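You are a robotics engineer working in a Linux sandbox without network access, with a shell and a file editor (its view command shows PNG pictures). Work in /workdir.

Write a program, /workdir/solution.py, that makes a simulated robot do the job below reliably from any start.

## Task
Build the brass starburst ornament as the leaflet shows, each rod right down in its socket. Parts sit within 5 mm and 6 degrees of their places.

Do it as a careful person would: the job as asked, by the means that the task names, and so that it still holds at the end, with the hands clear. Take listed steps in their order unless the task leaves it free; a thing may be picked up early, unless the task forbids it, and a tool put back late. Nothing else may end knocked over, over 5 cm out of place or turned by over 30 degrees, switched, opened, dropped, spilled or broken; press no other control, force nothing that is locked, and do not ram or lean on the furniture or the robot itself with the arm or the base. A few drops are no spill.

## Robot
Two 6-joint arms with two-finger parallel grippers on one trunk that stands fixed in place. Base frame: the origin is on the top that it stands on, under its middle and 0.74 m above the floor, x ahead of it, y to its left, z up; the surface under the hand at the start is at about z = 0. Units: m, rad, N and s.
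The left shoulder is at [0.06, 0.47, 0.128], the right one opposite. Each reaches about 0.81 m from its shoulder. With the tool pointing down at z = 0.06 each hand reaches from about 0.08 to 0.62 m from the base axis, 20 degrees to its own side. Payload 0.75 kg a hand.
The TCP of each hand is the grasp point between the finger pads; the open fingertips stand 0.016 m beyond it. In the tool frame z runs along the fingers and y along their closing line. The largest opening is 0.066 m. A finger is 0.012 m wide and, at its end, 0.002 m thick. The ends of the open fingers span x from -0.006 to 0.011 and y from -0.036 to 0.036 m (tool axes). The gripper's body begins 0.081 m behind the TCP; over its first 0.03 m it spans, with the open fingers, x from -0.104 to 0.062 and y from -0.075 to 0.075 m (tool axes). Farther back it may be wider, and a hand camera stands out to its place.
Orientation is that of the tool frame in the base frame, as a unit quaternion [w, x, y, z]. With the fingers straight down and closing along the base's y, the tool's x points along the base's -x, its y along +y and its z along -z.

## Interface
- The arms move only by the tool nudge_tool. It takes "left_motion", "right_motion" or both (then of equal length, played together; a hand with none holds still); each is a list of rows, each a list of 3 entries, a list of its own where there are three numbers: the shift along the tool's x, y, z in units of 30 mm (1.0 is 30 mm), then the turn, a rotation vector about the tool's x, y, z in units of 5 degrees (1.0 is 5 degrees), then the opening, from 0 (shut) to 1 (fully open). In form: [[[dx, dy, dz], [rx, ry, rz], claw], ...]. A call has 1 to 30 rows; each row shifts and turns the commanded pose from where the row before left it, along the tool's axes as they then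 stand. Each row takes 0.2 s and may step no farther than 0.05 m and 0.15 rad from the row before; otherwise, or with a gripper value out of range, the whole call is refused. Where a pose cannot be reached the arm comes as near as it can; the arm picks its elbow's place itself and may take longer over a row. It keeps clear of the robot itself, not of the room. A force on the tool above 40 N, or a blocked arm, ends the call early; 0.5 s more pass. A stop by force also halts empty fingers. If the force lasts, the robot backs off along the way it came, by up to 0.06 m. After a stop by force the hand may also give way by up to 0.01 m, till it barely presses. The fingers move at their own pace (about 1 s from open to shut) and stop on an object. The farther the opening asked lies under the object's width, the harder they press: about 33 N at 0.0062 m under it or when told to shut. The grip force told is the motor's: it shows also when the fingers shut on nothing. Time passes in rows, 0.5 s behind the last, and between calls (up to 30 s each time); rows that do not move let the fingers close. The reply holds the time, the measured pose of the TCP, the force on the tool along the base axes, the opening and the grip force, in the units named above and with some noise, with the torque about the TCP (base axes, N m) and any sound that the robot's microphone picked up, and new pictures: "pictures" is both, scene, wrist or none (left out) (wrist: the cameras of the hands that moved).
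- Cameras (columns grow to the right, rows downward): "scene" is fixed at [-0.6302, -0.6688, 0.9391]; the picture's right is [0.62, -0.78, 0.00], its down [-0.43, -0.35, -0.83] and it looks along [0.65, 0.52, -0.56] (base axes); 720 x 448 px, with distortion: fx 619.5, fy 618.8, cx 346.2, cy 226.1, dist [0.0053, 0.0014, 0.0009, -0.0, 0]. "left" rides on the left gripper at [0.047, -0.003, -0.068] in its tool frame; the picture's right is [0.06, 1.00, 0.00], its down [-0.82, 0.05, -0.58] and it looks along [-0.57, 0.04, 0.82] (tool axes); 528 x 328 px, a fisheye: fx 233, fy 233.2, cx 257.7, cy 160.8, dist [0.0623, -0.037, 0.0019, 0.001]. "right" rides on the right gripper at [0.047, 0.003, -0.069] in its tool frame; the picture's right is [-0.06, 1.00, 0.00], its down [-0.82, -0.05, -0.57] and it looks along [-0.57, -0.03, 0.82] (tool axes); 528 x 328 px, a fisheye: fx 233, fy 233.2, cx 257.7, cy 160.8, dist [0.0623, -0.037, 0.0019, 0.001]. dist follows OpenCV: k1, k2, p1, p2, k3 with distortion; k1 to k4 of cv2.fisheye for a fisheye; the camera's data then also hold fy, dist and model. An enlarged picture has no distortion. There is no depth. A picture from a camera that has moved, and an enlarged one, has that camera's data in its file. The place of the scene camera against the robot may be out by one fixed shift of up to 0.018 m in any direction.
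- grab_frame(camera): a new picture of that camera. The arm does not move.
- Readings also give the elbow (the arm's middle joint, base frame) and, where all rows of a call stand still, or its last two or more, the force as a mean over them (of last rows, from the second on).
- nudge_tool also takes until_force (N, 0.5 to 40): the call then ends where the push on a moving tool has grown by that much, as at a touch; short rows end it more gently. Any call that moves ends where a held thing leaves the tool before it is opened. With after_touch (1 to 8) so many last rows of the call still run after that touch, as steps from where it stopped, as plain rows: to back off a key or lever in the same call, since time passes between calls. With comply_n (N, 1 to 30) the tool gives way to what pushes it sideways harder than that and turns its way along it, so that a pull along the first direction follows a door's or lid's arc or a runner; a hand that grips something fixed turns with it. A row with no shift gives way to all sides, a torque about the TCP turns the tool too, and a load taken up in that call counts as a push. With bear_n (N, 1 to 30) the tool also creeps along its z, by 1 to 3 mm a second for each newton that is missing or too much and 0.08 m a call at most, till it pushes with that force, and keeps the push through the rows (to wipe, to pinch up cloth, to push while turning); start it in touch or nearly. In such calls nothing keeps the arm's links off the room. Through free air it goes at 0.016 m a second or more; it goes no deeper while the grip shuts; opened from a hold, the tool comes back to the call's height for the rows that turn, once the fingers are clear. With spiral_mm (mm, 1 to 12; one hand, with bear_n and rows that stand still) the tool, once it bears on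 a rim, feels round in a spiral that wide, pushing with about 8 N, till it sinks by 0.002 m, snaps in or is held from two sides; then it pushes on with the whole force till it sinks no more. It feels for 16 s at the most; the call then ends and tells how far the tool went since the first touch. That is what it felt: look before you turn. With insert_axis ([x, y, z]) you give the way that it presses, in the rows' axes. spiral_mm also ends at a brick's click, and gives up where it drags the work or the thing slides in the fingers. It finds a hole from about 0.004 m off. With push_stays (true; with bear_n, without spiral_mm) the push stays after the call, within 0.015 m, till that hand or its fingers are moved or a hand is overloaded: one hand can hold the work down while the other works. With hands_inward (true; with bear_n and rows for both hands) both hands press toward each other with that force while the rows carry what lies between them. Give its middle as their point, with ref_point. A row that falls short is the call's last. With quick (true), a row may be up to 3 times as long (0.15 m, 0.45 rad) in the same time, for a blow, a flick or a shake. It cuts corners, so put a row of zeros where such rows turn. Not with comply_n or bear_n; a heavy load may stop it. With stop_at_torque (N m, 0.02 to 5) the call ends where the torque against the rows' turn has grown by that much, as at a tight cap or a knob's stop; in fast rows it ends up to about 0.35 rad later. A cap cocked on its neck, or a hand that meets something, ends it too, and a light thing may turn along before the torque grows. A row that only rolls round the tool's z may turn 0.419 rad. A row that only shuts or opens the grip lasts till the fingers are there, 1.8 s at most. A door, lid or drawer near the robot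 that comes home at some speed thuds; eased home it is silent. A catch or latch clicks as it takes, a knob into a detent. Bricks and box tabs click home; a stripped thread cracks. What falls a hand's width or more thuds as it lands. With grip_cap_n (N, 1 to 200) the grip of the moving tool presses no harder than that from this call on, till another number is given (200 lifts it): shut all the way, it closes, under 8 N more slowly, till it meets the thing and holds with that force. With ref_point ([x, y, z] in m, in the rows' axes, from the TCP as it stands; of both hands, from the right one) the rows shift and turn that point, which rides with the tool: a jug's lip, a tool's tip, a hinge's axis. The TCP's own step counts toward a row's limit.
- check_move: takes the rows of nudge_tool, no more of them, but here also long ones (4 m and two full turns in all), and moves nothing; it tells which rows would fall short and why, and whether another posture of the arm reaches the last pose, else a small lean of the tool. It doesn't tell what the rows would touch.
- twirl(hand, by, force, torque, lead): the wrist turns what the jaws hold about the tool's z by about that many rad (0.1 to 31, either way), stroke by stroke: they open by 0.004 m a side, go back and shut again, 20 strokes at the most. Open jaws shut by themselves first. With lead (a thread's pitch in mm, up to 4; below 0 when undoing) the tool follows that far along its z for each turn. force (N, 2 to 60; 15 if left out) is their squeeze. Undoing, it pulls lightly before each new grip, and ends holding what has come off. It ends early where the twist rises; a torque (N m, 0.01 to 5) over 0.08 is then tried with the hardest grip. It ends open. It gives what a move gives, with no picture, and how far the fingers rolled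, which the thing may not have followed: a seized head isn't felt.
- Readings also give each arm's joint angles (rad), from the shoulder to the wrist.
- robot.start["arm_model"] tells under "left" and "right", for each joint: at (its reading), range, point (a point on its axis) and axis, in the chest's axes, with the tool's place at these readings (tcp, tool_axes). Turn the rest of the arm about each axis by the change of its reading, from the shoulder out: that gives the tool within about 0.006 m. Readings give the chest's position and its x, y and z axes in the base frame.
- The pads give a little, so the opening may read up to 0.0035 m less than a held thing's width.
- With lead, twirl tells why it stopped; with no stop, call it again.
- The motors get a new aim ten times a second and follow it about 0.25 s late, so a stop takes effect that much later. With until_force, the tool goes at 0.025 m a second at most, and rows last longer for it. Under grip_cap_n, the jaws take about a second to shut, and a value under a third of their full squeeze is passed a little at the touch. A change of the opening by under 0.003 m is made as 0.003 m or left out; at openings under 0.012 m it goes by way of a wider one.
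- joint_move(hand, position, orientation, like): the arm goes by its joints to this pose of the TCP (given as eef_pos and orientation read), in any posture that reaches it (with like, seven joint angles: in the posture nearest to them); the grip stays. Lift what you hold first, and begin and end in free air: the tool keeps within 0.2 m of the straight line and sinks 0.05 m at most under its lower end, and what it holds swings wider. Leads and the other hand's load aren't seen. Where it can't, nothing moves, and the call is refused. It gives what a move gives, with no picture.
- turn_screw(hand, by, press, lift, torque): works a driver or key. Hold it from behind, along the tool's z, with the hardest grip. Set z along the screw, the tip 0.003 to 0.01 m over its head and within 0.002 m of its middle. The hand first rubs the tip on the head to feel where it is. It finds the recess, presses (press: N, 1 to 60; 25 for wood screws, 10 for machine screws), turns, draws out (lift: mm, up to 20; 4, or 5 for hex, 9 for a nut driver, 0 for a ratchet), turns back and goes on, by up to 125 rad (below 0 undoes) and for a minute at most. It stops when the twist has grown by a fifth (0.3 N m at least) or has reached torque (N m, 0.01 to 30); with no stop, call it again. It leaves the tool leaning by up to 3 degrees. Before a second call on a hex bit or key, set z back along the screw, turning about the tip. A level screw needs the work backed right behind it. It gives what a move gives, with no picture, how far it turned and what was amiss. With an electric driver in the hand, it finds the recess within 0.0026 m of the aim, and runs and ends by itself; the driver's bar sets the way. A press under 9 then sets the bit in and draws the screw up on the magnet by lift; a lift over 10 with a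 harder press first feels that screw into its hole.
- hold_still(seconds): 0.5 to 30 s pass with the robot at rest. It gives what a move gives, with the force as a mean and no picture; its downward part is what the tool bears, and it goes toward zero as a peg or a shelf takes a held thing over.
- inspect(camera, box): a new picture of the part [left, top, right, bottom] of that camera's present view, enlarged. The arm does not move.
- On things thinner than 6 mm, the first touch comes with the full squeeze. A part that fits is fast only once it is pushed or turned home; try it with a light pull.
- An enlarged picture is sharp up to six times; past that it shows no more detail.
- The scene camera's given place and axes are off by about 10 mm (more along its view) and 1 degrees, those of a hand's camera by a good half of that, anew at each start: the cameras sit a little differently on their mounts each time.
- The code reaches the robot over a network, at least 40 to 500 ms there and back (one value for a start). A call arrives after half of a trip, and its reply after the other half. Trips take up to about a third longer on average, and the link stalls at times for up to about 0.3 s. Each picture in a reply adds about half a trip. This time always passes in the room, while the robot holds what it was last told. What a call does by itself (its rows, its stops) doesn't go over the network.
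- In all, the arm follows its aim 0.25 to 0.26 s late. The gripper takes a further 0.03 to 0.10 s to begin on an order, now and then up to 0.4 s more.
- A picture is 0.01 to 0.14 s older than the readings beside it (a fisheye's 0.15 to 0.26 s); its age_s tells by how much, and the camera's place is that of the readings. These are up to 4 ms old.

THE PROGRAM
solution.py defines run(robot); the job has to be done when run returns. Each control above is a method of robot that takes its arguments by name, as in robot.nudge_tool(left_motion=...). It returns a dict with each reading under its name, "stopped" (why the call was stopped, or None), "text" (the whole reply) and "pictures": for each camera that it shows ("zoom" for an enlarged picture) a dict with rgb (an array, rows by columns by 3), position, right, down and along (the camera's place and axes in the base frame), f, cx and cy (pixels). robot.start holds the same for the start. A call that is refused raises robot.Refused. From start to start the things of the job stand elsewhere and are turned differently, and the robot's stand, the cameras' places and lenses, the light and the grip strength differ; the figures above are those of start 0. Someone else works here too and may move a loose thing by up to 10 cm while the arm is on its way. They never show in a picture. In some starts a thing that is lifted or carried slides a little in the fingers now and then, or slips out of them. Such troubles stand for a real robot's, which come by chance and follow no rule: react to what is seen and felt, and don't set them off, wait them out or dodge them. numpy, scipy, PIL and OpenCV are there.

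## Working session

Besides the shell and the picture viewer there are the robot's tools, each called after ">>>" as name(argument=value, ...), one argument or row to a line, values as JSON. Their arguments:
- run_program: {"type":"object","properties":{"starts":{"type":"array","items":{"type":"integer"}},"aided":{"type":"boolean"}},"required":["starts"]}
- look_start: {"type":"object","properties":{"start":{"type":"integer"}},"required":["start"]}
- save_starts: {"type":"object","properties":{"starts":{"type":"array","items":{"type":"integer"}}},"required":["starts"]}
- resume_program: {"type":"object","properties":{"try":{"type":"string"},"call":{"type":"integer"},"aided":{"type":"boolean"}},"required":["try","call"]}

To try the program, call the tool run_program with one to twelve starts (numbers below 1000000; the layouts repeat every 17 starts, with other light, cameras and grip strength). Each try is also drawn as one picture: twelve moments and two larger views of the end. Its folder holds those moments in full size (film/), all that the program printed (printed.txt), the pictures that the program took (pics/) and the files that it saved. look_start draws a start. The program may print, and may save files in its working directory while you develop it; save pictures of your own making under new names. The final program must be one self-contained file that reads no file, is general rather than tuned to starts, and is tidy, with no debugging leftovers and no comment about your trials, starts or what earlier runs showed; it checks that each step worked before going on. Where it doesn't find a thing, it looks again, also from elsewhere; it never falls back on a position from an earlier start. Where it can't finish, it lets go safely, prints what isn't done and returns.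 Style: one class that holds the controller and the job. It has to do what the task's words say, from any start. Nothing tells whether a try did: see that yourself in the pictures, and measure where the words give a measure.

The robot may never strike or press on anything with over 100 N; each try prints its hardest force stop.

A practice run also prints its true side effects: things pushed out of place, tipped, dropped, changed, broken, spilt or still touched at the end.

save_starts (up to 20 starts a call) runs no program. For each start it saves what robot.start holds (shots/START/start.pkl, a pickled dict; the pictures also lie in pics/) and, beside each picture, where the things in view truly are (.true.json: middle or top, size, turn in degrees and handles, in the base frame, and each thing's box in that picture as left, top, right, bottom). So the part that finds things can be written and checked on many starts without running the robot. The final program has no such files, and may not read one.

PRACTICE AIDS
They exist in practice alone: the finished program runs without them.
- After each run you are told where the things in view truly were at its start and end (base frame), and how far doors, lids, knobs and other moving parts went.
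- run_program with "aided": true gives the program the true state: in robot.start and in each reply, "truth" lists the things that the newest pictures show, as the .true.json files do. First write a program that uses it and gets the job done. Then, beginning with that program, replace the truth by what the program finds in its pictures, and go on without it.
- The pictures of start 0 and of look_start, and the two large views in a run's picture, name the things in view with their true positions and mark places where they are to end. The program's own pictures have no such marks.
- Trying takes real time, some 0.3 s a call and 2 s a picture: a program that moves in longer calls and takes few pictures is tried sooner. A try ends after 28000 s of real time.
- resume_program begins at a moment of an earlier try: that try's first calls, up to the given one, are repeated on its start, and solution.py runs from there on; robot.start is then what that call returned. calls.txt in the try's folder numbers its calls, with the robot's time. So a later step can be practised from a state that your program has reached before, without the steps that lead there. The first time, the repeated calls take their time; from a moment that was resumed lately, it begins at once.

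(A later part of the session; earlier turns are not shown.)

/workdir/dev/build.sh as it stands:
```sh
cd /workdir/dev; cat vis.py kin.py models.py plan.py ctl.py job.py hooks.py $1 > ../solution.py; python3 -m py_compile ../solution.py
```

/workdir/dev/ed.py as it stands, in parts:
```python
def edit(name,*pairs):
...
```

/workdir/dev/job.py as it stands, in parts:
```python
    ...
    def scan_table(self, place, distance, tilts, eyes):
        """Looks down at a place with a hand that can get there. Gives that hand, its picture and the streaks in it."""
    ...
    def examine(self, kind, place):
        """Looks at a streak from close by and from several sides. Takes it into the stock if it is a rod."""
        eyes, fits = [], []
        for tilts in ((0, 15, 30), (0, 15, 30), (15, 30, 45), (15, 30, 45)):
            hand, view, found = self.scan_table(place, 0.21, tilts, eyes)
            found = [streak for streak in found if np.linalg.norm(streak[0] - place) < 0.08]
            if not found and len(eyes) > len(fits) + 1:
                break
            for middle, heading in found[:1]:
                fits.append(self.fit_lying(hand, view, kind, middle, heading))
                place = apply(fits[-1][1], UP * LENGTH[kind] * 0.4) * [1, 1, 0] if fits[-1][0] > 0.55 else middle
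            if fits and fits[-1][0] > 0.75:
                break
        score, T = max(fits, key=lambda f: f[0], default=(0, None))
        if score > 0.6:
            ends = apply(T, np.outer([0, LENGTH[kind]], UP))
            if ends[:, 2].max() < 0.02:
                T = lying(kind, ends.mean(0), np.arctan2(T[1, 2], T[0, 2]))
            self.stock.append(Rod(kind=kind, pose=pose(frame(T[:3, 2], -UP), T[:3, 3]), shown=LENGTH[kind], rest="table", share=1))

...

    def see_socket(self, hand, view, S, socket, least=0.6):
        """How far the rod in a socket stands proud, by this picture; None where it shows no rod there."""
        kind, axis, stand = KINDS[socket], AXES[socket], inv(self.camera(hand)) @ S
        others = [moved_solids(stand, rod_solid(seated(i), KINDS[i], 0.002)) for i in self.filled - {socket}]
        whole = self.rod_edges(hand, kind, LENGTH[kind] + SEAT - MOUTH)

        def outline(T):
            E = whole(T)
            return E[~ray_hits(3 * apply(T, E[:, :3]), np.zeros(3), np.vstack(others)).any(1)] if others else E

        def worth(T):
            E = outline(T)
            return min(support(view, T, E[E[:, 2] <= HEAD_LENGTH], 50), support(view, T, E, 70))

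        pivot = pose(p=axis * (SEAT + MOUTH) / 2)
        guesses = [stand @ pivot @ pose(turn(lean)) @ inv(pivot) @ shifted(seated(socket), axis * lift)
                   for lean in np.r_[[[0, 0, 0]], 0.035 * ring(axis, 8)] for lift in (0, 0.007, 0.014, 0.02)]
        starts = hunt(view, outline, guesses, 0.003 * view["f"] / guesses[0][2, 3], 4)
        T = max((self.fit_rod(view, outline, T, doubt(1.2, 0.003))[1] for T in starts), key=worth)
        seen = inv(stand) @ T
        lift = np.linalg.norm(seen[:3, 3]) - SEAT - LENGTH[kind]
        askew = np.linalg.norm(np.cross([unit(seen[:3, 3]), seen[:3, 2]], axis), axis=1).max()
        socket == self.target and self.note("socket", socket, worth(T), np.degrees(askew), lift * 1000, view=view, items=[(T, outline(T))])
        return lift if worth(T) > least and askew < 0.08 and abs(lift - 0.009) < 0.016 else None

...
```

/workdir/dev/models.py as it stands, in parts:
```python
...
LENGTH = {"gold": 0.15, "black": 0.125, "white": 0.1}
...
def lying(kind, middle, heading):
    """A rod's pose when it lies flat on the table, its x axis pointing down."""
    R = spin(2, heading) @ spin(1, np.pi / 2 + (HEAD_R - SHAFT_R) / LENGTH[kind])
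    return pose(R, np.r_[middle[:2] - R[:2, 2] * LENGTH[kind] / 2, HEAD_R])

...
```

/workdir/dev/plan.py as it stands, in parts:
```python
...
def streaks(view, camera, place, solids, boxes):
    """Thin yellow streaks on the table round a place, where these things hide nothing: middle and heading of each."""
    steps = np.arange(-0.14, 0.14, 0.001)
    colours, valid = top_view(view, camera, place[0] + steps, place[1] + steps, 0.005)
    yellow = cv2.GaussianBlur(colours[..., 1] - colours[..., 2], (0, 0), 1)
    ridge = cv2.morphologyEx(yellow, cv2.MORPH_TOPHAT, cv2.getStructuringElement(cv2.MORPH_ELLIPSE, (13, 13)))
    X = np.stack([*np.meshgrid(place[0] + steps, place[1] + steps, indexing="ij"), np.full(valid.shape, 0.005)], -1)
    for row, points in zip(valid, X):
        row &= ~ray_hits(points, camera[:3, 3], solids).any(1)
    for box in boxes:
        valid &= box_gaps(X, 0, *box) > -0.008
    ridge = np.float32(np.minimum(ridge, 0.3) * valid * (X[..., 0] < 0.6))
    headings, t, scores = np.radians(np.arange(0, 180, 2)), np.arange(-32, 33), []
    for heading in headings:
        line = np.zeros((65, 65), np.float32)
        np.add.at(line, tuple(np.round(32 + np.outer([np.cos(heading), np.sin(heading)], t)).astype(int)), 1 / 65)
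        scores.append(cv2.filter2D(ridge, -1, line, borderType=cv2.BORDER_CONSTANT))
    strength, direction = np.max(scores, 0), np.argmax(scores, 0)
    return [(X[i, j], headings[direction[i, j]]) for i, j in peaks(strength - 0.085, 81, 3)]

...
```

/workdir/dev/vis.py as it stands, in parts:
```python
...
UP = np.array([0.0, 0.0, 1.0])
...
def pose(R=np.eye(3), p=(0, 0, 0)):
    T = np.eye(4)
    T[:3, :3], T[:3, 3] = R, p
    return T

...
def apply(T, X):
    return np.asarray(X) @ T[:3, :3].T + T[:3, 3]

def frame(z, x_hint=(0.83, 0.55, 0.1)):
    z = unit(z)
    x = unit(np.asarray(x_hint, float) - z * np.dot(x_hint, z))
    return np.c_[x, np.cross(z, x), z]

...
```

```bash
cd /workdir/dev; sed -n 331,640p job.py; cat hooks.py exp4.py ld.py t.py sm.py sheet.py ed.py
```

```text
        self.fallen, self.reviewed = apply(rod.pose, UP * 0.05) if flat else None, False
        if cost >= HOPELESS:
            raise RuntimeError("there is no room to take the rod")
        seen, grip = rod.pose, inv(grasp) @ rod.pose
        try:
            for back, reach in ((0.012, 170), (0.004 * flat, 20)):
                view = self.zoom(hand, apply(seen, np.outer([0, rod.shown], UP)), 42 if reach > 20 else 28)
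                outline, camera = self.rod_edges(hand, rod.kind, rod.shown), self.camera(hand)
                score, T = self.fit_rod(view, outline, inv(camera) @ seen, doubt(1.2, 0.004), reach)
                self.note("pick", score, ((camera @ T)[:3, 3] - seen[:3, 3]) * 1000, np.degrees((camera @ T)[:3, 2] - seen[:3, 2]), view=view, items=[(T, outline(T))])
                seen = camera @ T
                if score < 0.5 or abs(seen[2, 3] - rod.pose[2, 3]) > (0.02 if flat else 0.012):
                    raise RuntimeError("the rod is not where it was")
                grasp = pose(frame(seen[:3, 2], rod.pose[:3, 0]), seen[:3, 3]) @ inv(grip)
                self.glide(hand, grasp @ pose(p=-back * UP))
            self.settle(hand, grasp @ pose(p=-back * UP), GRIP_POINT, 0.0007, tries=4 if flat else 8)
            if flat:
                self.glide(hand, grasp @ pose(p=0.0007 * UP), 0.002)
            self.note("left", (apply(inv(self.tool(hand)), grasp[:3, 3])) * 1000, self.force[hand])
            self.set_claw(hand, 0.0)
            self.note("width", self.width[hand], self.force[hand])
            if not -0.004 < self.width[hand] - girth(grip) < 0.0025:
                raise RuntimeError("the fingers missed the rod")
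        except RuntimeError:
            self.claw[hand] = opening
            self.glide(hand, grasp @ pose(p=-0.045 * UP), 0.004)
            raise
        self.held[hand], self.fallen = (swung(inv(self.tool(hand)) @ seen, 0), rod.kind), None
        self.glide(hand, shifted(self.tool(hand), 0.05 * (UP if flat else -seen[:3, 2])), 0.005)

    def move_to_open(self, rod):
        """Takes a rod that lies awkwardly by whatever part the fingers can get at, and lays it where there is room."""
        holds = [(hand, grip_of(slant, TIP_GRIP_POINT, station)) for hand in hands_for(rod)
                 for slant in (-118, -104, -90, -76, -62, 66, 78, 90, 104, 118)
                 for station in (HEAD_LENGTH / 2, *np.arange(0.034, rod.shown - 0.02, 0.012))]
        hand, grip = min(holds, key=lambda hold: self.grasp(hold[0], rod, hold[1])[0])
        self.pick(hand, rod, grip)
        self.lay_down(hand)

    def see_held(self, hand, swing):
        """Measures how the rod lies in the fingers, where it may have swung by so many degrees. Tells if that worked."""
        (before, kind), mount = self.held[hand], self.mount[hand]
        length, limits = LENGTH[kind], swung(before, np.radians([-swing - 7, 0, swing + 7]))
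        view = self.zoom(hand, apply(self.tool(hand), [apply(T, UP * s) for T in limits for s in (0, length)]), 22)
        whole, fits = self.rod_edges(hand, kind, length), [(-1, before)]

        def upper(T, share=0.6):
            E = whole(T)
            return E[E[:, 2] <= max(share * length, HEAD_LENGTH)]

        for start in swung(before, np.radians(np.arange(-swing, swing + 1, 10))):
            _, rough = self.fit_rod(view, upper, inv(mount) @ start, doubt(2, 0.002), 60 if swing else 0)
            for clearness, grip in likely_tips(view, mount, mount @ rough, kind):
                T, _ = fit(view, whole, inv(mount) @ grip, inv(mount) @ grip, doubt(1, 0.0015), (3, 2, 1.5, 1.5, 1.5))
                # The farther the tip is from where it was, the plainer the picture has to show it.
                moved = np.linalg.norm(apply(inv(before) @ mount @ T, UP * length)[:2])
                needed = np.interp(moved, (0.0015, 0.003, 0.008, 0.02), (0.7, 0.9, 0.9, 1.1))
                fits.append((support(view, T, upper(T, 0), 25) + 0.4 * min(clearness / 3, 1) - needed, swung(mount @ T, 0)))
        score, grip = max(fits, key=lambda f: f[0])
        self.note("held", score, swing, apply(grip, UP * 0.011) * 1000, np.degrees([slant_of(grip), grip[1, 2]]), "tipmove", apply(inv(before) @ grip, UP * length)[:2] * 1000, self.width[hand], [(round(float(f[0]), 2), round(float(np.degrees(slant_of(f[1]))), 1)) for f in sorted(fits, key=lambda f: -f[0])[1:3]], view=view, items=[(inv(mount) @ grip, whole(inv(mount) @ grip))])
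        if score > 0:
            self.held[hand] = grip, kind
        return score > 0

    def confirm_held(self, hand):
        """Checks that the rod has not slid since it was measured, and takes in its sideways lean."""
        (grip, kind), mount = self.held[hand], self.mount[hand]
        view = self.zoom(hand, apply(self.tool(hand) @ grip, np.outer([0, LENGTH[kind]], UP)), 22)
        whole = self.rod_edges(hand, kind, LENGTH[kind])

        def outline(T):
            E = whole(T)
            return E[E[:, 2] < LENGTH[kind] - 0.004]

        T = inv(mount) @ grip
        lean = np.r_[T[:3, 0], 0, 0, 0]
        information = np.linalg.inv(np.linalg.inv(doubt(0.03, 0.0001)) + np.outer(lean, lean) * 0.02 ** 2)
        T, _ = fit(view, outline, T, T, information, (4, 3, 2, 1.5, 1.5))
        E = outline(T)
        swings = [slant_of(other) - slant_of(grip) for _, other in likely_tips(view, mount, mount @ T, kind)]
        self.note("confirm", support(view, T, E[E[:, 2] <= HEAD_LENGTH]), np.degrees(swings), (apply(mount @ T, UP * LENGTH[kind]) - apply(grip, UP * LENGTH[kind])) * 1000, view=view, items=[(T, E)])
        if support(view, T, E[E[:, 2] <= HEAD_LENGTH]) < 0.3 or min(np.abs(swings), default=1) > np.radians(0.4):
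            return False
        self.held[hand] = swung(mount @ T, 0), kind
        return True

    def lay_down(self, hand):
        """Lays the held rod on a free part of the table: its tip touches first, then trails until the head is down."""
        grip, kind = self.held[hand]
        slant = slant_of(grip)
        level = min(slant, np.radians(-58)) if slant < 0.1 else max(slant, np.radians(66))
        flat = swung(grip, level - slant)
        height = LENGTH[kind] * np.sin(min(abs(level - slant) + 0.2, np.pi / 2)) + 0.02
        rods = np.array([lying(kind, np.array([x, y * SIDE[hand]]), heading) for x in np.arange(0.12, 0.5, 0.04)
                         for y in np.arange(-0.12, 0.25, 0.04) for heading in np.arange(12) * np.pi / 6])
        ends = shifted(rods @ pose(spin(2, np.pi * (level > 0))) @ inv(flat), 0.005 * UP)
        run = 1.4 * height * rods[:, :3, 2] * [1, 1, 0]
        ramp = np.array([shifted(ends, k * (run + height * UP)) for k in (1, 0.5, 0)] + [shifted(ends, run)])
        q, spare = self.joints(hand, ramp)
        spheres = np.vstack([hand_spheres(NEAR_OPENING), rod_spheres(flat, kind)])
        gap = self.clearance(hand, q, spheres, self.obstacles(hand), True).min(0)
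        room = gaps(rods[:, :3, 3], 0, self.obstacles(hand, arms=False))
        cost = steep(0.02 - spare[:3].min(0)) + steep(0.02 - gap) - 10 * np.minimum(room, 0.12)
        best = min(np.argsort(cost)[:120:4], key=lambda i: cost[i] + min(self.way(
            Rod(kind=kind, pose=rods[i], shown=LENGTH[kind], rest="table"), self.target, self.filled)[0], TOO_TIGHT))
        self.note("LAY", hand, np.degrees([slant, level]), rods[best][:3, 3], rods[best][:3, 2], spare[:3, best], gap[best], room[best])
        self.travel(hand, ramp[0, best])
        self.glide(hand, ends[best], 0.005)
        self.set_claw(hand, NEAR_OPENING)
        self.held[hand], self.fallen = None, apply(rods[best], UP * 0.05)
        self.glide(hand, shifted(self.tool(hand), 0.06 * UP))

    # Setting a rod

    def gate(self, hand, hover, axis):
        """A roomy pose near the hover pose that shows the whole hub, and the rod's tip clear of it."""
        S, (grip, kind), n = self.stand(), self.held[hand], 3000
        spread = self.random.uniform(0, 1, (n, 1))
        poses = np.tile(hover, (n, 1, 1))
        poses[:, :3, :3] = turn(0.45 * spread * self.random.normal(size=(n, 3))) @ hover[:3, :3]
        poses[:, :3, 3] += 0.02 * (axis + UP) + (0.03 + 0.04 * spread) * self.random.normal(size=(n, 3))
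        q, spare = self.joints(hand, poses)
        gap = self.clearance(hand, q, self.load(hand), self.obstacles(hand))
        cameras = poses @ self.mount[hand]
        hub = np.einsum("nij,ni->nj", cameras[:, :3, :3], S[:3, 3] - cameras[:, :3, 3])
        px = project(self.lens[hand], hub)
        sight = unit(apply(inv(self.mount[hand]) @ grip, UP * LENGTH[kind]))
        cost = (np.linalg.norm((q - self.joints(hand, hover)[0]) * [2, 2, 2, 1, 1, 0.5], axis=1)
                + 1000 * np.maximum(0.004 - spare, 0) + 150 * np.maximum(0.03 - gap, 0)
                + 0.05 * np.maximum(abs(px - [self.lens[hand]["cx"], 75]) - [130, 35], 0).sum(1)
                + 50 * np.maximum(0.05 - np.linalg.norm(np.cross(hub, sight), axis=1), 0))
        best = np.argmin(cost)
        self.note("gate", cost[best], spare[best], gap[best], px[best], np.linalg.norm(np.cross(hub[best], sight)))
        return poses[best]

    def feed(self, hand, hole):
        """Brings the held rod's tip into a hole (origin in its mouth, z outward) and down to its floor, or out again."""
        (grip, kind), trim, depth = self.held[hand], self.trim[hand], MOUTH - SEAT
        axis, tip = hole[:3, 2], apply(grip, UP * LENGTH[kind])
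        flush = pose(frame(-axis, (self.tool(hand) @ grip)[:3, 0]), hole[:3, 3] + axis * LENGTH[kind]) @ inv(grip)

        def tip_place():
            self.note("  tip", apply(inv(hole) @ self.tool(hand), tip) * 1000, self.force[hand] @ axis)
            return apply(inv(hole) @ self.tool(hand), tip)

        def lower(goals, step, enough, aside):
            for goal in goals:
                self.glide(hand, shifted(flush, axis * goal), step)
                x, y, z = tip_place()
                if np.hypot(x, y) > aside:
                    return False
                if z < enough:
                    return True
            return z < enough + 0.0018

        down = False
        try:
            self.settle(hand, shifted(flush, axis * 0.007), tip, 0.0015, grip[:3, 2])
            off = self.settle(hand, shifted(flush, axis * 0.0035), tip, 0.0006, grip[:3, 2], 14)
            self.note("  off", off * 1000, apply(inv(hole) @ self.tool(hand), tip) * 1000)
            if off < 0.0013 and lower((-0.004, -0.006, -0.008, -0.01), 0.002, -0.0045, 0.0025):
                lower((-depth / 2, 0.004 - depth), 0.003, -depth, 0.004)
                down = lower(-depth - np.array([0.002, 0.0035, 0.005]), 0.003, 0.0012 - depth, 0.004)
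        finally:
            self.note("feed", down)
            if not down:
                self.trim[hand] = trim
                self.glide(hand, shifted(self.tool(hand), axis * max(HOVER - tip_place()[2], 0.003)), 0.004)
        return down

    def insert(self, hand):
        """Sets the held rod in its socket and lets go. Tells whether it got that far."""
        kind, misses = self.held[hand][1], 0
        for _ in range(6):
            ways = {i: self.approach(hand, i, self.held[hand][0], self.filled) for i in self.empty(kind)}
            socket = self.target = min(ways, key=lambda i: ways[i][0] + 20 * (i != self.target))
            self.note("INSERT", hand, socket, self.approach(hand, socket, self.held[hand][0], self.filled)[0], *self.last[:2])
            if ways[socket][0] > TOO_TIGHT:
                return False
            self.travel(hand, self.gate(hand, ways[socket][1], self.stand()[:3, :3] @ AXES[socket]))
            if self.see_stand(hand) is None and self.see_stand(hand, 25) is None:
                self.stand_moved = True
                raise RuntimeError("the stand is not where it was")
            if not (self.see_held(hand, 0) or self.see_held(hand, 30)):
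                continue
            cost, hover = self.approach(hand, socket, self.held[hand][0], self.filled)
            if cost > TOO_TIGHT:
                continue
            self.travel(hand, hover)
            S = self.see_stand(hand, reach=0)
            if S is None or not self.confirm_held(hand):
                continue
            hole = S @ pose(frame(AXES[socket]), AXES[socket] * MOUTH)
            if self.feed(hand, hole @ pose(p=0.0013 * (misses > 1) * ring(UP, 4)[misses % 4])):
                self.release(hand, S, socket)
                return True
            misses += 1
        return False

    def release(self, hand, S, socket):
        """Lets go of a rod in its socket, draws back and looks whether it has stayed down."""
        self.set_claw(hand, NEAR_OPENING)
        self.held[hand] = None
        self.filled.add(socket)
        self.glide(hand, shifted(self.tool(hand), S[:3, :3] @ AXES[socket] * 0.032))
        view = self.zoom(hand, apply(S, [seated(socket)[:3, 3], AXES[socket] * MOUTH]), 28)
        lift = self.see_socket(hand, view, S, socket, 0.35)
        if lift is None or lift > 0.007:
            self.review()

    # The job

    def prepare(self):
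        """Parks the arms, calibrates their cameras and joints, and finds the stand, the leaflet and the rods."""
        for hand in SIDE:
            T = self.home(hand)
            x, y, z, w = Rotation.from_matrix(T[:3, :3]).as_quat()
            reply = self.read(self.robot.joint_move(hand=hand, position=T[:3, 3].tolist(), orientation=[w, x, y, z],
                                                    like=np.insert(backward(hand, T)[0], 2, 0).tolist()))
            self.command[hand] = forward(hand, self.q[hand]) if reply["stopped"] else T
        for hand in SIDE:
            self.calibrate_camera(hand)
        self.working = "left"
        self.find_stand("left")
        for hand in SIDE:
            self.take_turn(hand)
            self.calibrate_arm(hand)
            if hand == "left":
                self.find_leaflet(hand)
            self.survey(hand, 2)
        self.prepared = True
        self.note("state", self.state * 1000)

    def step(self):
        """Does whatever is due next. Tells whether anything was."""
        hand = self.working
        kind = next((kind for kind in LENGTH if self.empty(kind)), None)
        if not self.prepared:
            self.prepare()
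        elif self.has_lost(hand):
            self.held[hand], self.fallen = None, apply(self.tool(hand) @ self.held[hand][0], UP * 0.05)
            self.note("LOST", self.fallen, self.width[hand], view=self.glance("scene")[0])
        elif self.stand_moved:
            free = "left" if hand == "right" else "right"
            self.take_turn(free)
            try:
                self.find_stand(free)
            finally:
                self.take_turn(hand)
        elif self.held[hand]:
            if self.width[hand] < 0.01 or self.held[hand][1] != kind or not self.insert(hand):
                self.lay_down(hand)
                raise RuntimeError("the rod would not go in as it was held")
        elif kind and self.lacking(kind):
            self.restock(kind)
        elif kind:
            rod, self.target = self.choose(kind)
            cost, hand, grip, hover = self.way(rod, self.target, self.filled)
            if rod.rest == "table" and cost > AWKWARD:
                self.move_to_open(rod)
                raise RuntimeError("a fallen rod had to be moved into the open first")
            self.pick(hand, rod, grip, self.joints(hand, hover)[0])
            self.see_held(hand, 0)
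        elif not self.reviewed:
            self.review()
        else:
            return False
        return True

    def persist(self, task, tries):
        """Repeats a task until it has nothing left to do, or has failed so many times."""
        for _ in range(tries):
            try:
                while task():
                    pass
                return
            except (RuntimeError, self.robot.Refused) as trouble:
                print("Setback:", trouble)
                self.note("TROUBLE", trouble)
                self.read(self.robot.hold_still(seconds=0.5))

    def withdraw(self):
        """Lays down whatever is still held, and parks the working hand."""
        hand = self.working
        if self.held[hand] and not self.has_lost(hand):
            self.lay_down(hand)
        self.held[hand], self.claw[hand] = None, FULL_OPENING
        self.travel(hand, self.home(hand))

    def build(self):
        self.persist(self.step, SETBACKS)
        self.persist(self.withdraw, 4)
        missing = [f"{len(self.empty(kind))} {kind}-tipped" for kind in LENGTH if self.empty(kind)]
        print(f"Not done: {', '.join(missing)} rod(s) not set." if missing else "Done: all 13 rods are set.")

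import sys, pickle, time, traceback
np.set_printoptions(precision=2, suppress=True, linewidth=220)
_view_of = view_of
def view_of(picture, *a):
    v = _view_of(picture, *a); v['pic'] = picture; return v

class Dev(Starburst):
    def __init__(self, robot):
        self.log = []; self.moves = []; self.n = 0; self.file = open('notes.txt', 'w'); self.t0 = time.time()
        super().__init__(robot)
    def read(self, reply):
        self.now = reply.get('time_s'); self.truth = reply.get('truth')
        if 'sound' in reply.get('text', '') or 'hear' in reply.get('text', ''): self.note('SOUND', [l for l in reply['text'].split('\n') if 'sound' in l or 'hear' in l])
        if reply.get('stopped'): self.note('STOPPED', reply['stopped'])
        return super().read(reply)
    def note(self, *words, view=None, items=()):
        tag = ''
        if view is not None:
            self.n += 1; tag = f'#{self.n}'
            im = np.ascontiguousarray(view['pic']['rgb'][:, :, ::-1]).copy()
            for T, E in items:
                if len(E):
                    for q in trace(view, T, E)[1]: cv2.circle(im, tuple(int(c) for c in np.round(np.clip(q, -9, 999))), 0, (0, 255, 0), -1)
            cv2.putText(im, f'{tag} {words[0]}', (4, 16), 0, .55, (0, 0, 255), 1, 16)
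            cv2.imwrite(f'o{self.n:03d}.jpg', im, [1, 93])
            self.log.append(dict(n=self.n, words=words, pic={k: (v if k != 'rgb' else cv2.imencode('.png', v)[1]) for k, v in view['pic'].items()}, items=[T for T, E in items], **self.snapshot()))
        print(f'{self.now:.0f}', tag, *[round(float(w), 4 if abs(w) < .1 else 2) if isinstance(w, (float, np.floating)) else w for w in words], file=self.file, flush=True)
    def play(self, hand, poses, **o):
        q0 = self.q[hand].copy(); r = super().play(hand, poses, **o)
        self.moves.append((self.now, hand, q0, backward(hand, np.array(poses))[0], self.q[hand].copy(), self.force[hand], self.trim[hand].copy(), bool(self.held[hand]), sys._getframe(2).f_code.co_name)); return r
    def snapshot(self):
        return pickle.loads(pickle.dumps({k: v for k, v in self.__dict__.items() if k in ('q', 'width', 'force', 'command', 'trim', 'claw', 'mount', 'state', 'covariance', 'stand_known', 'boxes', 'stock', 'held', 'filled', 'sites', 'working', 'target', 'fallen', 'prepared', 'reviewed', 'stand_moved')}))
    def save(self):
        pickle.dump(self.log, open('log.pkl', 'wb')); pickle.dump(self.moves, open('moves.pkl', 'wb')); print('real', round(time.time() - self.t0), 'cpu', round(time.process_time()))

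def run(robot):
    job = Dev(robot)
    try: experiment(job)
    except Exception: print(traceback.format_exc(),file=job.file,flush=True); print(traceback.format_exc()[-100:])
    job.save()
def experiment(s):
    seed = int(abs(s.robot.start['left_eef_pos'][0]) * 1e4)
    rng = np.random.default_rng(seed + 1)
    drops = {0 if seed % 3 == 0 else 1, int(rng.integers(2, 7)), int(rng.integers(7, 10)), int(rng.integers(10, 13))}
    follow = s.follow
    def dropping(hand, path, *a, **o):
        n = len(s.filled)
        if s.held[hand] and n in drops and sys._getframe(1).f_code.co_name == 'travel' and len(path) > 5:
            drops.discard(n); k = int(rng.integers(1, len(path) - 2))
            follow(hand, path[:k]); s.note('DROP', n, s.tool(hand)[:3, 3])
            s.claw[hand] = 0.022; follow(hand, path[k:k + 3]); s.set_claw(hand, 0.0)
            raise RuntimeError('dropped')
        return follow(hand, path, *a, **o)
    s.follow = dropping
    s.build()
import pickle,json,glob,itertools,time,sys
exec(''.join(open('/workdir/dev/'+f).read() for f in('vis.py','kin.py','models.py','plan.py','ctl.py','job.py')))
np.set_printoptions(precision=2,suppress=True,linewidth=220)
class R_: pass
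def load(run):
    d=glob.glob('/workdir/runs/'+run+'*')[0]; L=pickle.load(open(d+'/log.pkl','rb')); n=int(d.split('start')[1])%17
    r=R_(); r.start=pickle.load(open(f'/workdir/shots/{n}/start.pkl','rb')); s=Starburst(r)
    return s,{e['n']:e for e in L}
def restore(s,e):
    s.__dict__.update(pickle.loads(pickle.dumps({k:v for k,v in e.items() if k not in('n','words','pic','items')})))
    p=dict(e['pic']); p['rgb']=cv2.imdecode(p['rgb'],1); v=view_of(p); v['pic']=p; return v
def show(v,items,k=1):
    im=cv2.resize(v['pic']['rgb'][:,:,::-1],None,fx=k,fy=k,interpolation=cv2.INTER_CUBIC)
    for T,E in items:
        for q in trace(v,T,E)[1]: cv2.circle(im,tuple(np.round(q*k+(k-1)/2).astype(int)),1 if k>1 else 0,(0,255,0),-1)
    return im
def grid(ims,cols,path='/workdir/dev/v.png',k=1):
    ims=[cv2.resize(i,ims[0].shape[1::-1]) for i in ims]
    while len(ims)%cols: ims.append(ims[0]*0)
    cv2.imwrite(path,cv2.resize(np.vstack([np.hstack(ims[i:i+cols]) for i in range(0,len(ims),cols)]),None,fx=k,fy=k,interpolation=cv2.INTER_AREA))
exec(open('/workdir/dev/ld.py').read())
for run in ('014_start5','014_start1','014_start7','014_start16'):
    s,L=load(run); out=[]; s.note=lambda *w,**k: None; print(run); neg=0
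    for n,e in L.items():
        if e['words'][0]!='lying': continue
        v=restore(s,e); hand=e['words'][1]; place=e['words'][2]; kind=next(k for k in LENGTH if s.empty(k))
        t0=time.time(); f=streaks(v,s.camera(hand),place,np.vstack(s.known_solids()),[s.boxes['leaflet']])
        if not f: neg+=1
        for m,h in f:
            sc,T=s.fit_lying(hand,v,kind,m,h); print(' ',n,kind,m[:2],round(np.degrees(h)),'old %.2f new %.2f'%(e['words'][3],sc),(apply(T,np.outer([0.011,LENGTH[kind]],UP)).ravel()*1000).round(),'%.1fs'%(time.time()-t0))
    print(' none',neg)
import sys,glob,re,numpy as np
np.set_printoptions(precision=2,suppress=True,linewidth=220)
num=lambda s:[float(x) for x in re.findall(r'-?\d+\.?\d*(?:e-?\d+)?',s)]
for d in sorted(sum([glob.glob('/workdir/runs/'+a+'*') for a in sys.argv[1:]],[])):
    L=open(d+'/notes.txt').read().split('\n'); print('==',d.split('/')[-1])
    def rows(key): return [num(l.split(key,1)[1]) for l in L if re.match(r'\d+ +(#\d+ +)?'+key+' ',l)]
    o=''
    for key in ('pick','held','confirm','stand'):
        c=[r[0] for r in rows(key)]
        if c: o+=f' {key} n{len(c)} min{min(c):.2f} med{np.median(c):.2f};'
    print(o, 'inserts',len(rows('INSERT')),'feeds',sum(' feed True' in l for l in L),'/',sum(' feed ' in l for l in L))
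    ends=[num(L[i-1].split('tip')[1]) for i,l in enumerate(L) if ' feed True' in l]
    rel=[num(L[i+1].split('socket')[1]) for i,l in enumerate(L) if ' feed True' in l and 'socket' in L[i+1]]
    if ends: print(' end z',[round(e[2],1) for e in ends],'F',[round(e[3]) for e in ends],'off max',max(r[0] for r in rows('off')))
    if rel: print(' release min score',min(min(r[1:3]) for r in rel),'lift',[round(r[3]) for r in rel])
    for l in L:
        if re.search('TROUBLE|STOPPED|SOUND|LOST|Error|REVIEW|LAY|DROP',l): print(' ',l[:200])
    print(' ',[l.split()[4][:4] for l in L if 'leaflet' in l][:1],[''.join(x[0] for x in sorted(eval(l[l.index('['):]))) for l in L if ' stock ' in l])
import sys,cv2,numpy as np,glob
d=glob.glob('/workdir/runs/'+sys.argv[1]+'*')[0]
ns=[]
for a in sys.argv[2].split(','):
    if '-' in a: x,y=map(int,a.split('-')); ns+=list(range(x,y+1))
    else: ns.append(int(a))
cols=int(sys.argv[3]) if len(sys.argv)>3 else 3
k=float(sys.argv[4]) if len(sys.argv)>4 else 1
ims=[cv2.imread(f'{d}/o{n:03d}.jpg') for n in ns]; ims=[i for i in ims if i is not None]
ims=[cv2.copyMakeBorder(cv2.resize(i,(528,int(i.shape[0]*528/i.shape[1]))),0,528-int(i.shape[0]*528/i.shape[1]),0,0,0) for i in ims]
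while len(ims)%cols: ims.append(ims[0]*0)
cv2.imwrite('/workdir/dev/v.png',cv2.resize(np.vstack([np.hstack(ims[i:i+cols]) for i in range(0,len(ims),cols)]),None,fx=k,fy=k,interpolation=cv2.INTER_AREA))
def edit(name,*pairs):
    s=open(name).read()
    for p in pairs:
        if len(p)==2:
            assert p[0] in s,p[0]; s=s.replace(p[0],p[1])
        else:
            i=s.index(p[0]); j=s.index(p[1],i) if p[1] else len(s); s=s[:i]+p[2]+s[j:]
    open(name,'w').write(s)
```

```bash
cd /workdir/dev; cat > e2.py <<'EOF'
from ed import edit
edit('plan.py',("np.float32(np.minimum(ridge, 0.3) * valid","np.float32(0.3 * np.tanh(ridge / 0.3) * valid"),("strength - 0.085","strength - 0.078"))
edit('job.py',
('        """Looks at a streak from close by and from several sides. Takes it into the stock if it is a rod."""',
 '        """Looks at a streak from close by and from several sides: how much it is like a rod, and the rod\'s pose."""'),
('        score, T = max(fits, key=lambda f: f[0], default=(0, None))','    def see_socket','''        return max(fits, key=lambda f: f[0], default=(0, None))

    def search_table(self, kind, centre, radius, tilts):
        """Looks for a fallen rod, outward from a place, and takes it into the stock."""
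        places = [np.array([x, y, 0]) for x in np.arange(0, 0.6, 0.13) for y in np.arange(-0.52, 0.5, 0.13)]
        places = sorted(places + [centre * [1, 1, 0]], key=lambda place: np.linalg.norm((place - centre)[:2]))
        examined, (score, T) = [], (0, None)
        for place in places:
            if score > 0.72 or np.linalg.norm((place - centre)[:2]) > radius:
                break
            for middle, _ in self.scan_table(place, 0.26, tilts, [])[2]:
                if score <= 0.72 and all(np.linalg.norm(middle - other) > 0.04 for other in examined):
                    examined.append(middle)
                    score, T = max((score, T), self.examine(kind, middle), key=lambda f: f[0])
        if score > 0.6:
            ends = apply(T, np.outer([0, LENGTH[kind]], UP))
            if ends[:, 2].max() < 0.02:
                T = lying(kind, ends.mean(0), np.arctan2(T[1, 2], T[0, 2]))
            self.stock.append(Rod(kind=kind, pose=pose(frame(T[:3, 2], -UP), T[:3, 3]), shown=LENGTH[kind], rest="table", share=1))

'''))
EOF
python3 e2.py; timeout 560 python3 t.py | head -70; sh build.sh exp4.py
```

```text
014_start5
  35 gold [0.18 0.11] 116 old 0.40 new 0.37 [232.  10.   8. 168. 134.   3.] 1.0s
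  37 gold [0.18 0.1 ] 116 old 0.52 new 0.41 [231.  10.   7. 168. 134.   3.] 1.0s
  50 gold [ 0.33 -0.29] 0 old 0.50 new 0.50 [ 240. -290.    3.  378. -291.   -9.] 1.0s
  70 gold [ 0.27 -0.45] 90 old 0.52 new 0.51 [ 270. -342.    3.  272. -481.   -2.] 0.9s
  73 gold [-0.05 -0.37] 90 old 0.56 new 0.58 [ -53. -430.   15.  -53. -291.   14.] 0.9s
  73 gold [-0.05 -0.56] 90 old 0.56 new 0.57 [ -53. -518.   12.  -52. -657.   10.] 1.5s
  74 gold [ 0.28 -0.44] 90 old 0.36 new 0.48 [ 265. -533.   60.  270. -398.   27.] 1.0s
  74 gold [ 0.36 -0.61] 0 old 0.36 new 0.28 [ 393. -616.   10.  259. -617.   48.] 1.5s
  78 gold [0.19 0.09] 122 old 0.22 new 0.20 [247. -20.  54. 183.  96.  12.] 0.8s
  79 gold [0.2  0.07] 118 old 0.49 new 0.40 [226.   4.  50. 168. 123.   9.] 0.9s
  80 gold [0.18 0.1 ] 118 old 0.43 new 0.40 [233.   7.  11. 168. 129.   6.] 0.9s
  83 gold [0.18 0.11] 116 old 0.54 new 0.51 [232.  11.   8. 167. 134.   3.] 0.9s
  83 gold [0.23 0.03] 120 old 0.54 new 0.40 [173. 125.   7. 235.   1.  -2.] 1.4s
  85 gold [0.18 0.11] 114 old 0.79 new 0.80 [232.  10.   5. 168. 134.   3.] 0.9s
  85 gold [0.23 0.03] 120 old 0.79 new 0.81 [232.   9.   5. 165. 132.  -2.] 1.4s
  86 gold [0.18 0.1 ] 116 old 0.69 new 0.69 [231.  10.   6. 167. 133.   3.] 0.9s
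 none 45
014_start1
  38 black [0.32 0.12] 158 old 0.75 new 0.77 [395.  93.   7. 288. 133.   5.] 0.8s
  39 black [0.32 0.12] 160 old 0.86 new 0.86 [393.  93.   7. 286. 131.   0.] 0.8s
  39 black [0.36 0.22] 172 old 0.86 new 0.26 [407. 203.  54. 294. 221.  54.] 1.2s
  54 black [0.02 0.11] 148 old 0.81 new 0.80 [ 86.  71.   7. -12. 130.  -0.] 0.8s
  55 black [0.02 0.11] 146 old 0.77 new 0.78 [ 85.  70.   6. -12. 129.   1.] 0.8s
  109 black [ 0.27 -0.07] 86 old 0.61 new 0.61 [ 266. -159.    1.  271.  -46.   -4.] 0.8s
  110 black [ 0.27 -0.08] 88 old 0.68 new 0.68 [ 266. -152.   -0.  271.  -38.   -2.] 0.8s
  110 black [ 0.3  -0.24] 74 old 0.68 new 0.60 [ 310. -191.    7.  280. -301.    3.] 1.2s
  125 black [ 0.26 -0.08] 90 old 0.84 new 0.85 [ 265. -151.    7.  264.  -37.    1.] 0.8s
  126 black [ 0.26 -0.08] 90 old 0.70 new 0.70 [ 265. -149.   -1.  264.  -35.   -2.] 0.8s
  126 black [ 0.3  -0.23] 72 old 0.70 new 0.58 [ 310. -192.   14.  280. -302.   13.] 1.2s
  177 white [0.01 0.1 ] 136 old 0.69 new 0.93 [ 33.  91.  37. -28. 136.  -9.] 0.7s
  178 white [-0.01  0.13] 140 old 0.99 new 0.98 [ 25.  93.   7. -43. 151.   0.] 0.7s
 none 5
014_start7
  28 gold [0.23 0.07] 124 old 0.74 new 0.73 [293. -17.   5. 214.  97.  -1.] 1.0s
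  29 gold [0.23 0.07] 124 old 0.81 new 0.81 [292. -17.   5. 213.  97.  -1.] 0.9s
  70 black [0.44 0.07] 50 old 0.94 new 0.94 [407.  23.   6. 479. 112.   1.] 0.8s
  71 black [0.44 0.06] 50 old 0.96 new 0.96 [407.  23.   4. 478. 111.  -1.] 0.8s
  128 white [0.01 0.08] 6 old 0.96 new 0.96 [ 54.  89.  11. -34.  78.   4.] 0.8s
  129 white [0.   0.08] 6 old 0.98 new 0.98 [ 54.  88.  10. -34.  77.   4.] 0.8s
  144 white [0.   0.08] 8 old 0.97 new 0.97 [ 53.  92.  10. -35.  79.   4.] 0.8s
  145 white [0.   0.08] 6 old 0.95 new 0.95 [ 52.  91.   8. -36.  79.   3.] 0.8s
  194 white [ 0.27 -0.18] 166 old 0.73 new 0.70 [ 230. -164.    6.  316. -184.   -1.] 0.8s
  195 white [ 0.27 -0.18] 166 old 0.73 new 0.71 [ 230. -164.    7.  316. -184.    1.] 0.8s
  213 white [ 0.29 -0.19] 170 old 0.80 new 0.80 [ 242. -178.    7.  329. -192.   -1.] 0.8s
  214 white [ 0.29 -0.19] 170 old 0.67 new 0.38 [ 242. -179.    7.  329. -192.   -1.] 0.8s
 none 6
014_start16
  30 gold [0.37 0.37] 70 old 0.66 new 0.65 [405. 458.  16. 355. 331.  44.] 1.0s
  31 gold [0.37 0.36] 70 old 0.76 new 0.75 [407. 461.   7. 361. 331.   0.] 1.1s
 none 0
```

>>> run_program(
  starts=[7,1,5,16],
)

```text
start 7: the program ran to its end; ended at 5320 s after 1864 calls; force stops 0; side effects: none; picture: runs/015_start7/film.png
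truly, at the start (base frame, m): starburst stand middle [0.163, -0.003, 0.076], turned -44.0 degrees; long gold-tipped rod middle [0.348, 0.365, 0.083], turned -93.0 degrees; black-tipped rod middle [0.291, 0.424, 0.071], turned -93.0 degrees; black-tipped rod middle [0.285, 0.312, 0.071], turned -93.0 degrees; black-tipped rod middle [0.342, 0.253, 0.071], turned -93.0 degrees; black-tipped rod middle [0.248, -0.278, 0.071], turned -91.0 degrees; black-tipped rod middle [0.309, -0.223, 0.071], turned -91.0 degrees; black-tipped rod middle [0.308, -0.335, 0.071], turned -91.0 degrees; short white-tipped rod middle [0.288, 0.368, 0.058], turned -93.0 degrees; short white-tipped rod middle [0.351, 0.42, 0.058], turned -93.0 degrees; short white-tipped rod middle [0.345, 0.309, 0.058], turned -93.0 degrees; short white-tipped rod middle [0.249, -0.222, 0.058], turned -91.0 degrees; short white-tipped rod middle [0.247, -0.39, 0.058], turned -91.0 degrees; short white-tipped rod middle [0.308, -0.279, 0.058], turned -91.0 degrees; oak rod block middle [0.278, -0.306, 0.02], turned -91.0 degrees; oak rod block middle [0.316, 0.338, 0.02], turned -93.0 degrees
truly, at the end (base frame, m): starburst stand middle [0.163, -0.003, 0.076], turned -44.0 degrees; long gold-tipped rod middle [0.163, 0.0, 0.204], turned 124.0 degrees; black-tipped rod middle [0.291, 0.424, 0.071], turned -93.0 degrees; black-tipped rod middle [0.285, 0.312, 0.071], turned -93.0 degrees; black-tipped rod middle [0.342, 0.253, 0.071], turned -93.0 degrees; black-tipped rod middle [0.248, -0.278, 0.071], turned -91.0 degrees; black-tipped rod middle [0.191, -0.031, 0.182], turned -34.0 degrees; black-tipped rod middle [0.102, -0.056, 0.063], turned 109.0 degrees; short white-tipped rod middle [0.288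, 0.368, 0.058], turned -93.0 degrees; short white-tipped rod middle [0.351, 0.42, 0.058], turned -93.0 degrees; short white-tipped rod middle [0.345, 0.309, 0.058], turned -93.0 degrees; short white-tipped rod middle [0.249, -0.222, 0.058], turned -91.0 degrees; short white-tipped rod middle [0.247, -0.39, 0.058], turned -91.0 degrees; short white-tipped rod middle [0.308, -0.279, 0.058], turned -91.0 degrees; oak rod block middle [0.278, -0.306, 0.02], turned -91.0 degrees; oak rod block middle [0.316, 0.338, 0.02], turned -93.0 degrees
Setback: the rod slipped out of the fingers
Setback: the rod is not where it was
Setback: the rod slipped out of the fingers
Setback: the rod is not where it was
Setback: a black-tipped rod is nowhere to be seen
Setback: found no clear way
Setback: found no clear way
Setback: found no clear way
Setback: found no clear way
Setback: found no clear way
Setback: found no clear way
Setback: found no clear way
Setback: the rod is not where it was
Setback: found no clear way
Setback: found no clear way
Setback: a black-tipped rod is nowhere to be seen
Setback: found no clear way
Setback: a black-tipped rod is nowhere to be seen
Setback: found no clear way
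Setback: a black-tipped rod is nowhere to be seen
Not done: 5 black-tipped, 6 white-tipped rod(s) not set.
real 3978 cpu 668

start 1: the program ran to its end; ended at 1318 s after 782 calls; force stops 0; side effects: none; picture: runs/015_start1/film.png
truly, at the start (base frame, m): starburst stand middle [0.227, 0.057, 0.076], turned -147.0 degrees; long gold-tipped rod middle [0.394, 0.351, 0.083], turned -99.0 degrees; black-tipped rod middle [0.343, 0.415, 0.071], turned -99.0 degrees; black-tipped rod middle [0.326, 0.305, 0.071], turned -99.0 degrees; black-tipped rod middle [0.377, 0.24, 0.071], turned -99.0 degrees; black-tipped rod middle [0.314, -0.282, 0.071], turned -105.0 degrees; black-tipped rod middle [0.387, -0.244, 0.071], turned -105.0 degrees; black-tipped rod middle [0.357, -0.352, 0.071], turned -105.0 degrees; short white-tipped rod middle [0.335, 0.36, 0.058], turned -99.0 degrees; short white-tipped rod middle [0.403, 0.406, 0.058], turned -99.0 degrees; short white-tipped rod middle [0.385, 0.295, 0.058], turned -99.0 degrees; short white-tipped rod middle [0.329, -0.228, 0.058], turned -105.0 degrees; short white-tipped rod middle [0.285, -0.39, 0.058], turned -105.0 degrees; short white-tipped rod middle [0.372, -0.298, 0.058], turned -105.0 degrees; oak rod block middle [0.36, 0.328, 0.02], turned -99.0 degrees; oak rod block middle [0.336, -0.317, 0.02], turned -105.0 degrees
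truly, at the end (base frame, m): starburst stand middle [0.227, 0.057, 0.076], turned -147.0 degrees; long gold-tipped rod middle [0.23, 0.057, 0.204], turned -141.0 degrees; black-tipped rod middle [0.261, 0.079, 0.182], turned -159.0 degrees; black-tipped rod middle [0.191, 0.075, 0.182], turned 109.0 degrees; black-tipped rod middle [0.225, 0.097, 0.182], turned 171.0 degrees; black-tipped rod middle [0.194, 0.035, 0.182], turned -74.0 degrees; black-tipped rod middle [0.229, 0.017, 0.182], turned 16.0 degrees; black-tipped rod middle [0.263, 0.038, 0.182], turned -110.0 degrees; short white-tipped rod middle [0.194, 0.107, 0.149], turned -151.0 degrees; short white-tipped rod middle [0.254, 0.11, 0.149], turned -27.0 degrees; short white-tipped rod middle [0.287, 0.06, 0.149], turned -84.0 degrees; short white-tipped rod middle [0.26, 0.007, 0.149], turned -127.0 degrees; short white-tipped rod middle [0.168, 0.053, 0.149], turned 70.0 degrees; short white-tipped rod middle [0.2, 0.004, 0.149], turned -18.0 degrees; oak rod block middle [0.336, -0.317, 0.02], turned -105.0 degrees; oak rod block middle [0.36, 0.328, 0.02], turned -99.0 degrees
Setback: the rod slipped out of the fingers
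Setback: the rod slipped out of the fingers
Setback: the rod slipped out of the fingers
Setback: found no clear way
Setback: found no clear way
Setback: found no clear way
Setback: found no clear way
Setback: found no clear way
Setback: found no clear way
Setback: found no clear way
Setback: found no clear way
Setback: found no clear way
Setback: found no clear way
Setback: found no clear way
Setback: found no clear way
Setback: the rod slipped out of the fingers
Done: all 13 rods are set.
real 1333 cpu 178

start 5: the program ran to its end; ended at 9355 s after 3864 calls; force stops 0; side effects: none; picture: runs/015_start5/film.png
truly, at the start (base frame, m): starburst stand middle [0.267, -0.055, 0.076], turned 58.0 degrees; long gold-tipped rod middle [0.369, 0.312, 0.083], turned -95.0 degrees; black-tipped rod middle [0.315, 0.373, 0.071], turned -95.0 degrees; black-tipped rod middle [0.304, 0.262, 0.071], turned -95.0 degrees; black-tipped rod middle [0.359, 0.2, 0.071], turned -95.0 degrees; black-tipped rod middle [0.286, -0.364, 0.071], turned -90.0 degrees; black-tipped rod middle [0.346, -0.308, 0.071], turned -90.0 degrees; black-tipped rod middle [0.347, -0.42, 0.071], turned -90.0 degrees; short white-tipped rod middle [0.309, 0.318, 0.058], turned -95.0 degrees; short white-tipped rod middle [0.374, 0.368, 0.058], turned -95.0 degrees; short white-tipped rod middle [0.364, 0.256, 0.058], turned -95.0 degrees; short white-tipped rod middle [0.286, -0.308, 0.058], turned -90.0 degrees; short white-tipped rod middle [0.287, -0.476, 0.058], turned -90.0 degrees; short white-tipped rod middle [0.346, -0.364, 0.058], turned -90.0 degrees; oak rod block middle [0.337, 0.287, 0.02], turned -95.0 degrees; oak rod block middle [0.316, -0.392,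 0.02], turned -90.0 degrees
truly, at the end (base frame, m): starburst stand middle [0.267, -0.055, 0.076], turned 58.0 degrees; long gold-tipped rod middle [0.243, 0.0, 0.072], turned -145.0 degrees; black-tipped rod middle [0.315, 0.373, 0.071], turned -95.0 degrees; black-tipped rod middle [0.304, 0.262, 0.071], turned -95.0 degrees; black-tipped rod middle [0.359, 0.2, 0.071], turned -95.0 degrees; black-tipped rod middle [0.286, -0.364, 0.071], turned -90.0 degrees; black-tipped rod middle [0.346, -0.308, 0.071], turned -90.0 degrees; black-tipped rod middle [0.347, -0.42, 0.071], turned -90.0 degrees; short white-tipped rod middle [0.309, 0.318, 0.058], turned -95.0 degrees; short white-tipped rod middle [0.374, 0.368, 0.058], turned -95.0 degrees; short white-tipped rod middle [0.364, 0.256, 0.058], turned -95.0 degrees; short white-tipped rod middle [0.286, -0.308, 0.058], turned -90.0 degrees; short white-tipped rod middle [0.287, -0.476, 0.058], turned -90.0 degrees; short white-tipped rod middle [0.346, -0.364, 0.058], turned -90.0 degrees; oak rod block middle [0.337, 0.287, 0.02], turned -95.0 degrees; oak rod block middle [0.316, -0.392, 0.02], turned -90.0 degrees
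Setback: the rod slipped out of the fingers
Setback: a gold-tipped rod is nowhere to be seen
Setback: a gold-tipped rod is nowhere to be seen
Setback: a gold-tipped rod is nowhere to be seen
Setback: a gold-tipped rod is nowhere to be seen
Setback: a gold-tipped rod is nowhere to be seen
Setback: a gold-tipped rod is nowhere to be seen
Setback: a gold-tipped rod is nowhere to be seen
Setback: a gold-tipped rod is nowhere to be seen
Setback: a gold-tipped rod is nowhere to be seen
Setback: a gold-tipped rod is nowhere to be seen
Setback: a gold-tipped rod is nowhere to be seen
Setback: a gold-tipped rod is nowhere to be seen
Setback: a gold-tipped rod is nowhere to be seen
Setback: a gold-tipped rod is nowhere to be seen
Setback: a gold-tipped rod is nowhere to be seen
Setback: a gold-tipped rod is nowhere to be seen
Setback: a gold-tipped rod is nowhere to be seen
Setback: a gold-tipped rod is nowhere to be seen
Setback: a gold-tipped rod is nowhere to be seen
Not done: 1 gold-tipped, 6 black-tipped, 6 white-tipped rod(s) not set.
real 7261 cpu 1346

start 16: the program ran to its end; ended at 1405 s after 849 calls; force stops 0; side effects: none; picture: runs/015_start16/film.png
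truly, at the start (base frame, m): starburst stand middle [0.295, 0.102, 0.076], turned 170.0 degrees; long gold-tipped rod middle [0.331, 0.364, 0.083], turned -82.0 degrees; black-tipped rod middle [0.264, 0.412, 0.071], turned -82.0 degrees; black-tipped rod middle [0.279, 0.301, 0.071], turned -82.0 degrees; black-tipped rod middle [0.346, 0.253, 0.071], turned -82.0 degrees; black-tipped rod middle [0.237, -0.286, 0.071], turned -93.0 degrees; black-tipped rod middle [0.3, -0.233, 0.071], turned -93.0 degrees; black-tipped rod middle [0.294, -0.345, 0.071], turned -93.0 degrees; short white-tipped rod middle [0.272, 0.356, 0.058], turned -82.0 degrees; short white-tipped rod middle [0.324, 0.42, 0.058], turned -82.0 degrees; short white-tipped rod middle [0.338, 0.309, 0.058], turned -82.0 degrees; short white-tipped rod middle [0.24, -0.23, 0.058], turned -93.0 degrees; short white-tipped rod middle [0.231, -0.398, 0.058], turned -93.0 degrees; short white-tipped rod middle [0.297, -0.289, 0.058], turned -93.0 degrees; oak rod block middle [0.305, 0.332, 0.02], turned -82.0 degrees; oak rod block middle [0.266, -0.315, 0.02], turned -93.0 degrees
truly, at the end (base frame, m): starburst stand middle [0.295, 0.102, 0.076], turned 170.0 degrees; long gold-tipped rod middle [0.296, 0.103, 0.204], turned -78.0 degrees; black-tipped rod middle [0.256, 0.11, 0.182], turned -121.0 degrees; black-tipped rod middle [0.281, 0.14, 0.182], turned -118.0 degrees; black-tipped rod middle [0.321, 0.133, 0.182], turned -22.0 degrees; black-tipped rod middle [0.269, 0.071, 0.182], turned -46.0 degrees; black-tipped rod middle [0.308, 0.064, 0.182], turned 85.0 degrees; black-tipped rod middle [0.334, 0.095, 0.182], turned -85.0 degrees; short white-tipped rod middle [0.351, 0.123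, 0.149], turned 6.0 degrees; short white-tipped rod middle [0.239, 0.082, 0.149], turned -167.0 degrees; short white-tipped rod middle [0.305, 0.161, 0.149], turned -35.0 degrees; short white-tipped rod middle [0.34, 0.064, 0.149], turned -149.0 degrees; short white-tipped rod middle [0.25, 0.141, 0.149], turned 112.0 degrees; short white-tipped rod middle [0.285, 0.044, 0.149], turned -177.0 degrees; oak rod block middle [0.266, -0.315, 0.02], turned -93.0 degrees; oak rod block middle [0.305, 0.332, 0.02], turned -82.0 degrees
Setback: the rod slipped out of the fingers
Setback: a fallen rod had to be moved into the open first
Setback: the rod slipped out of the fingers
Setback: the rod slipped out of the fingers
Setback: stopped in row 9 (left hand): the held thing left the tool; the commanded pose is now the measured one
Setback: the rod slipped out of the fingers
Done: all 13 rods are set.
real 1406 cpu 181
```

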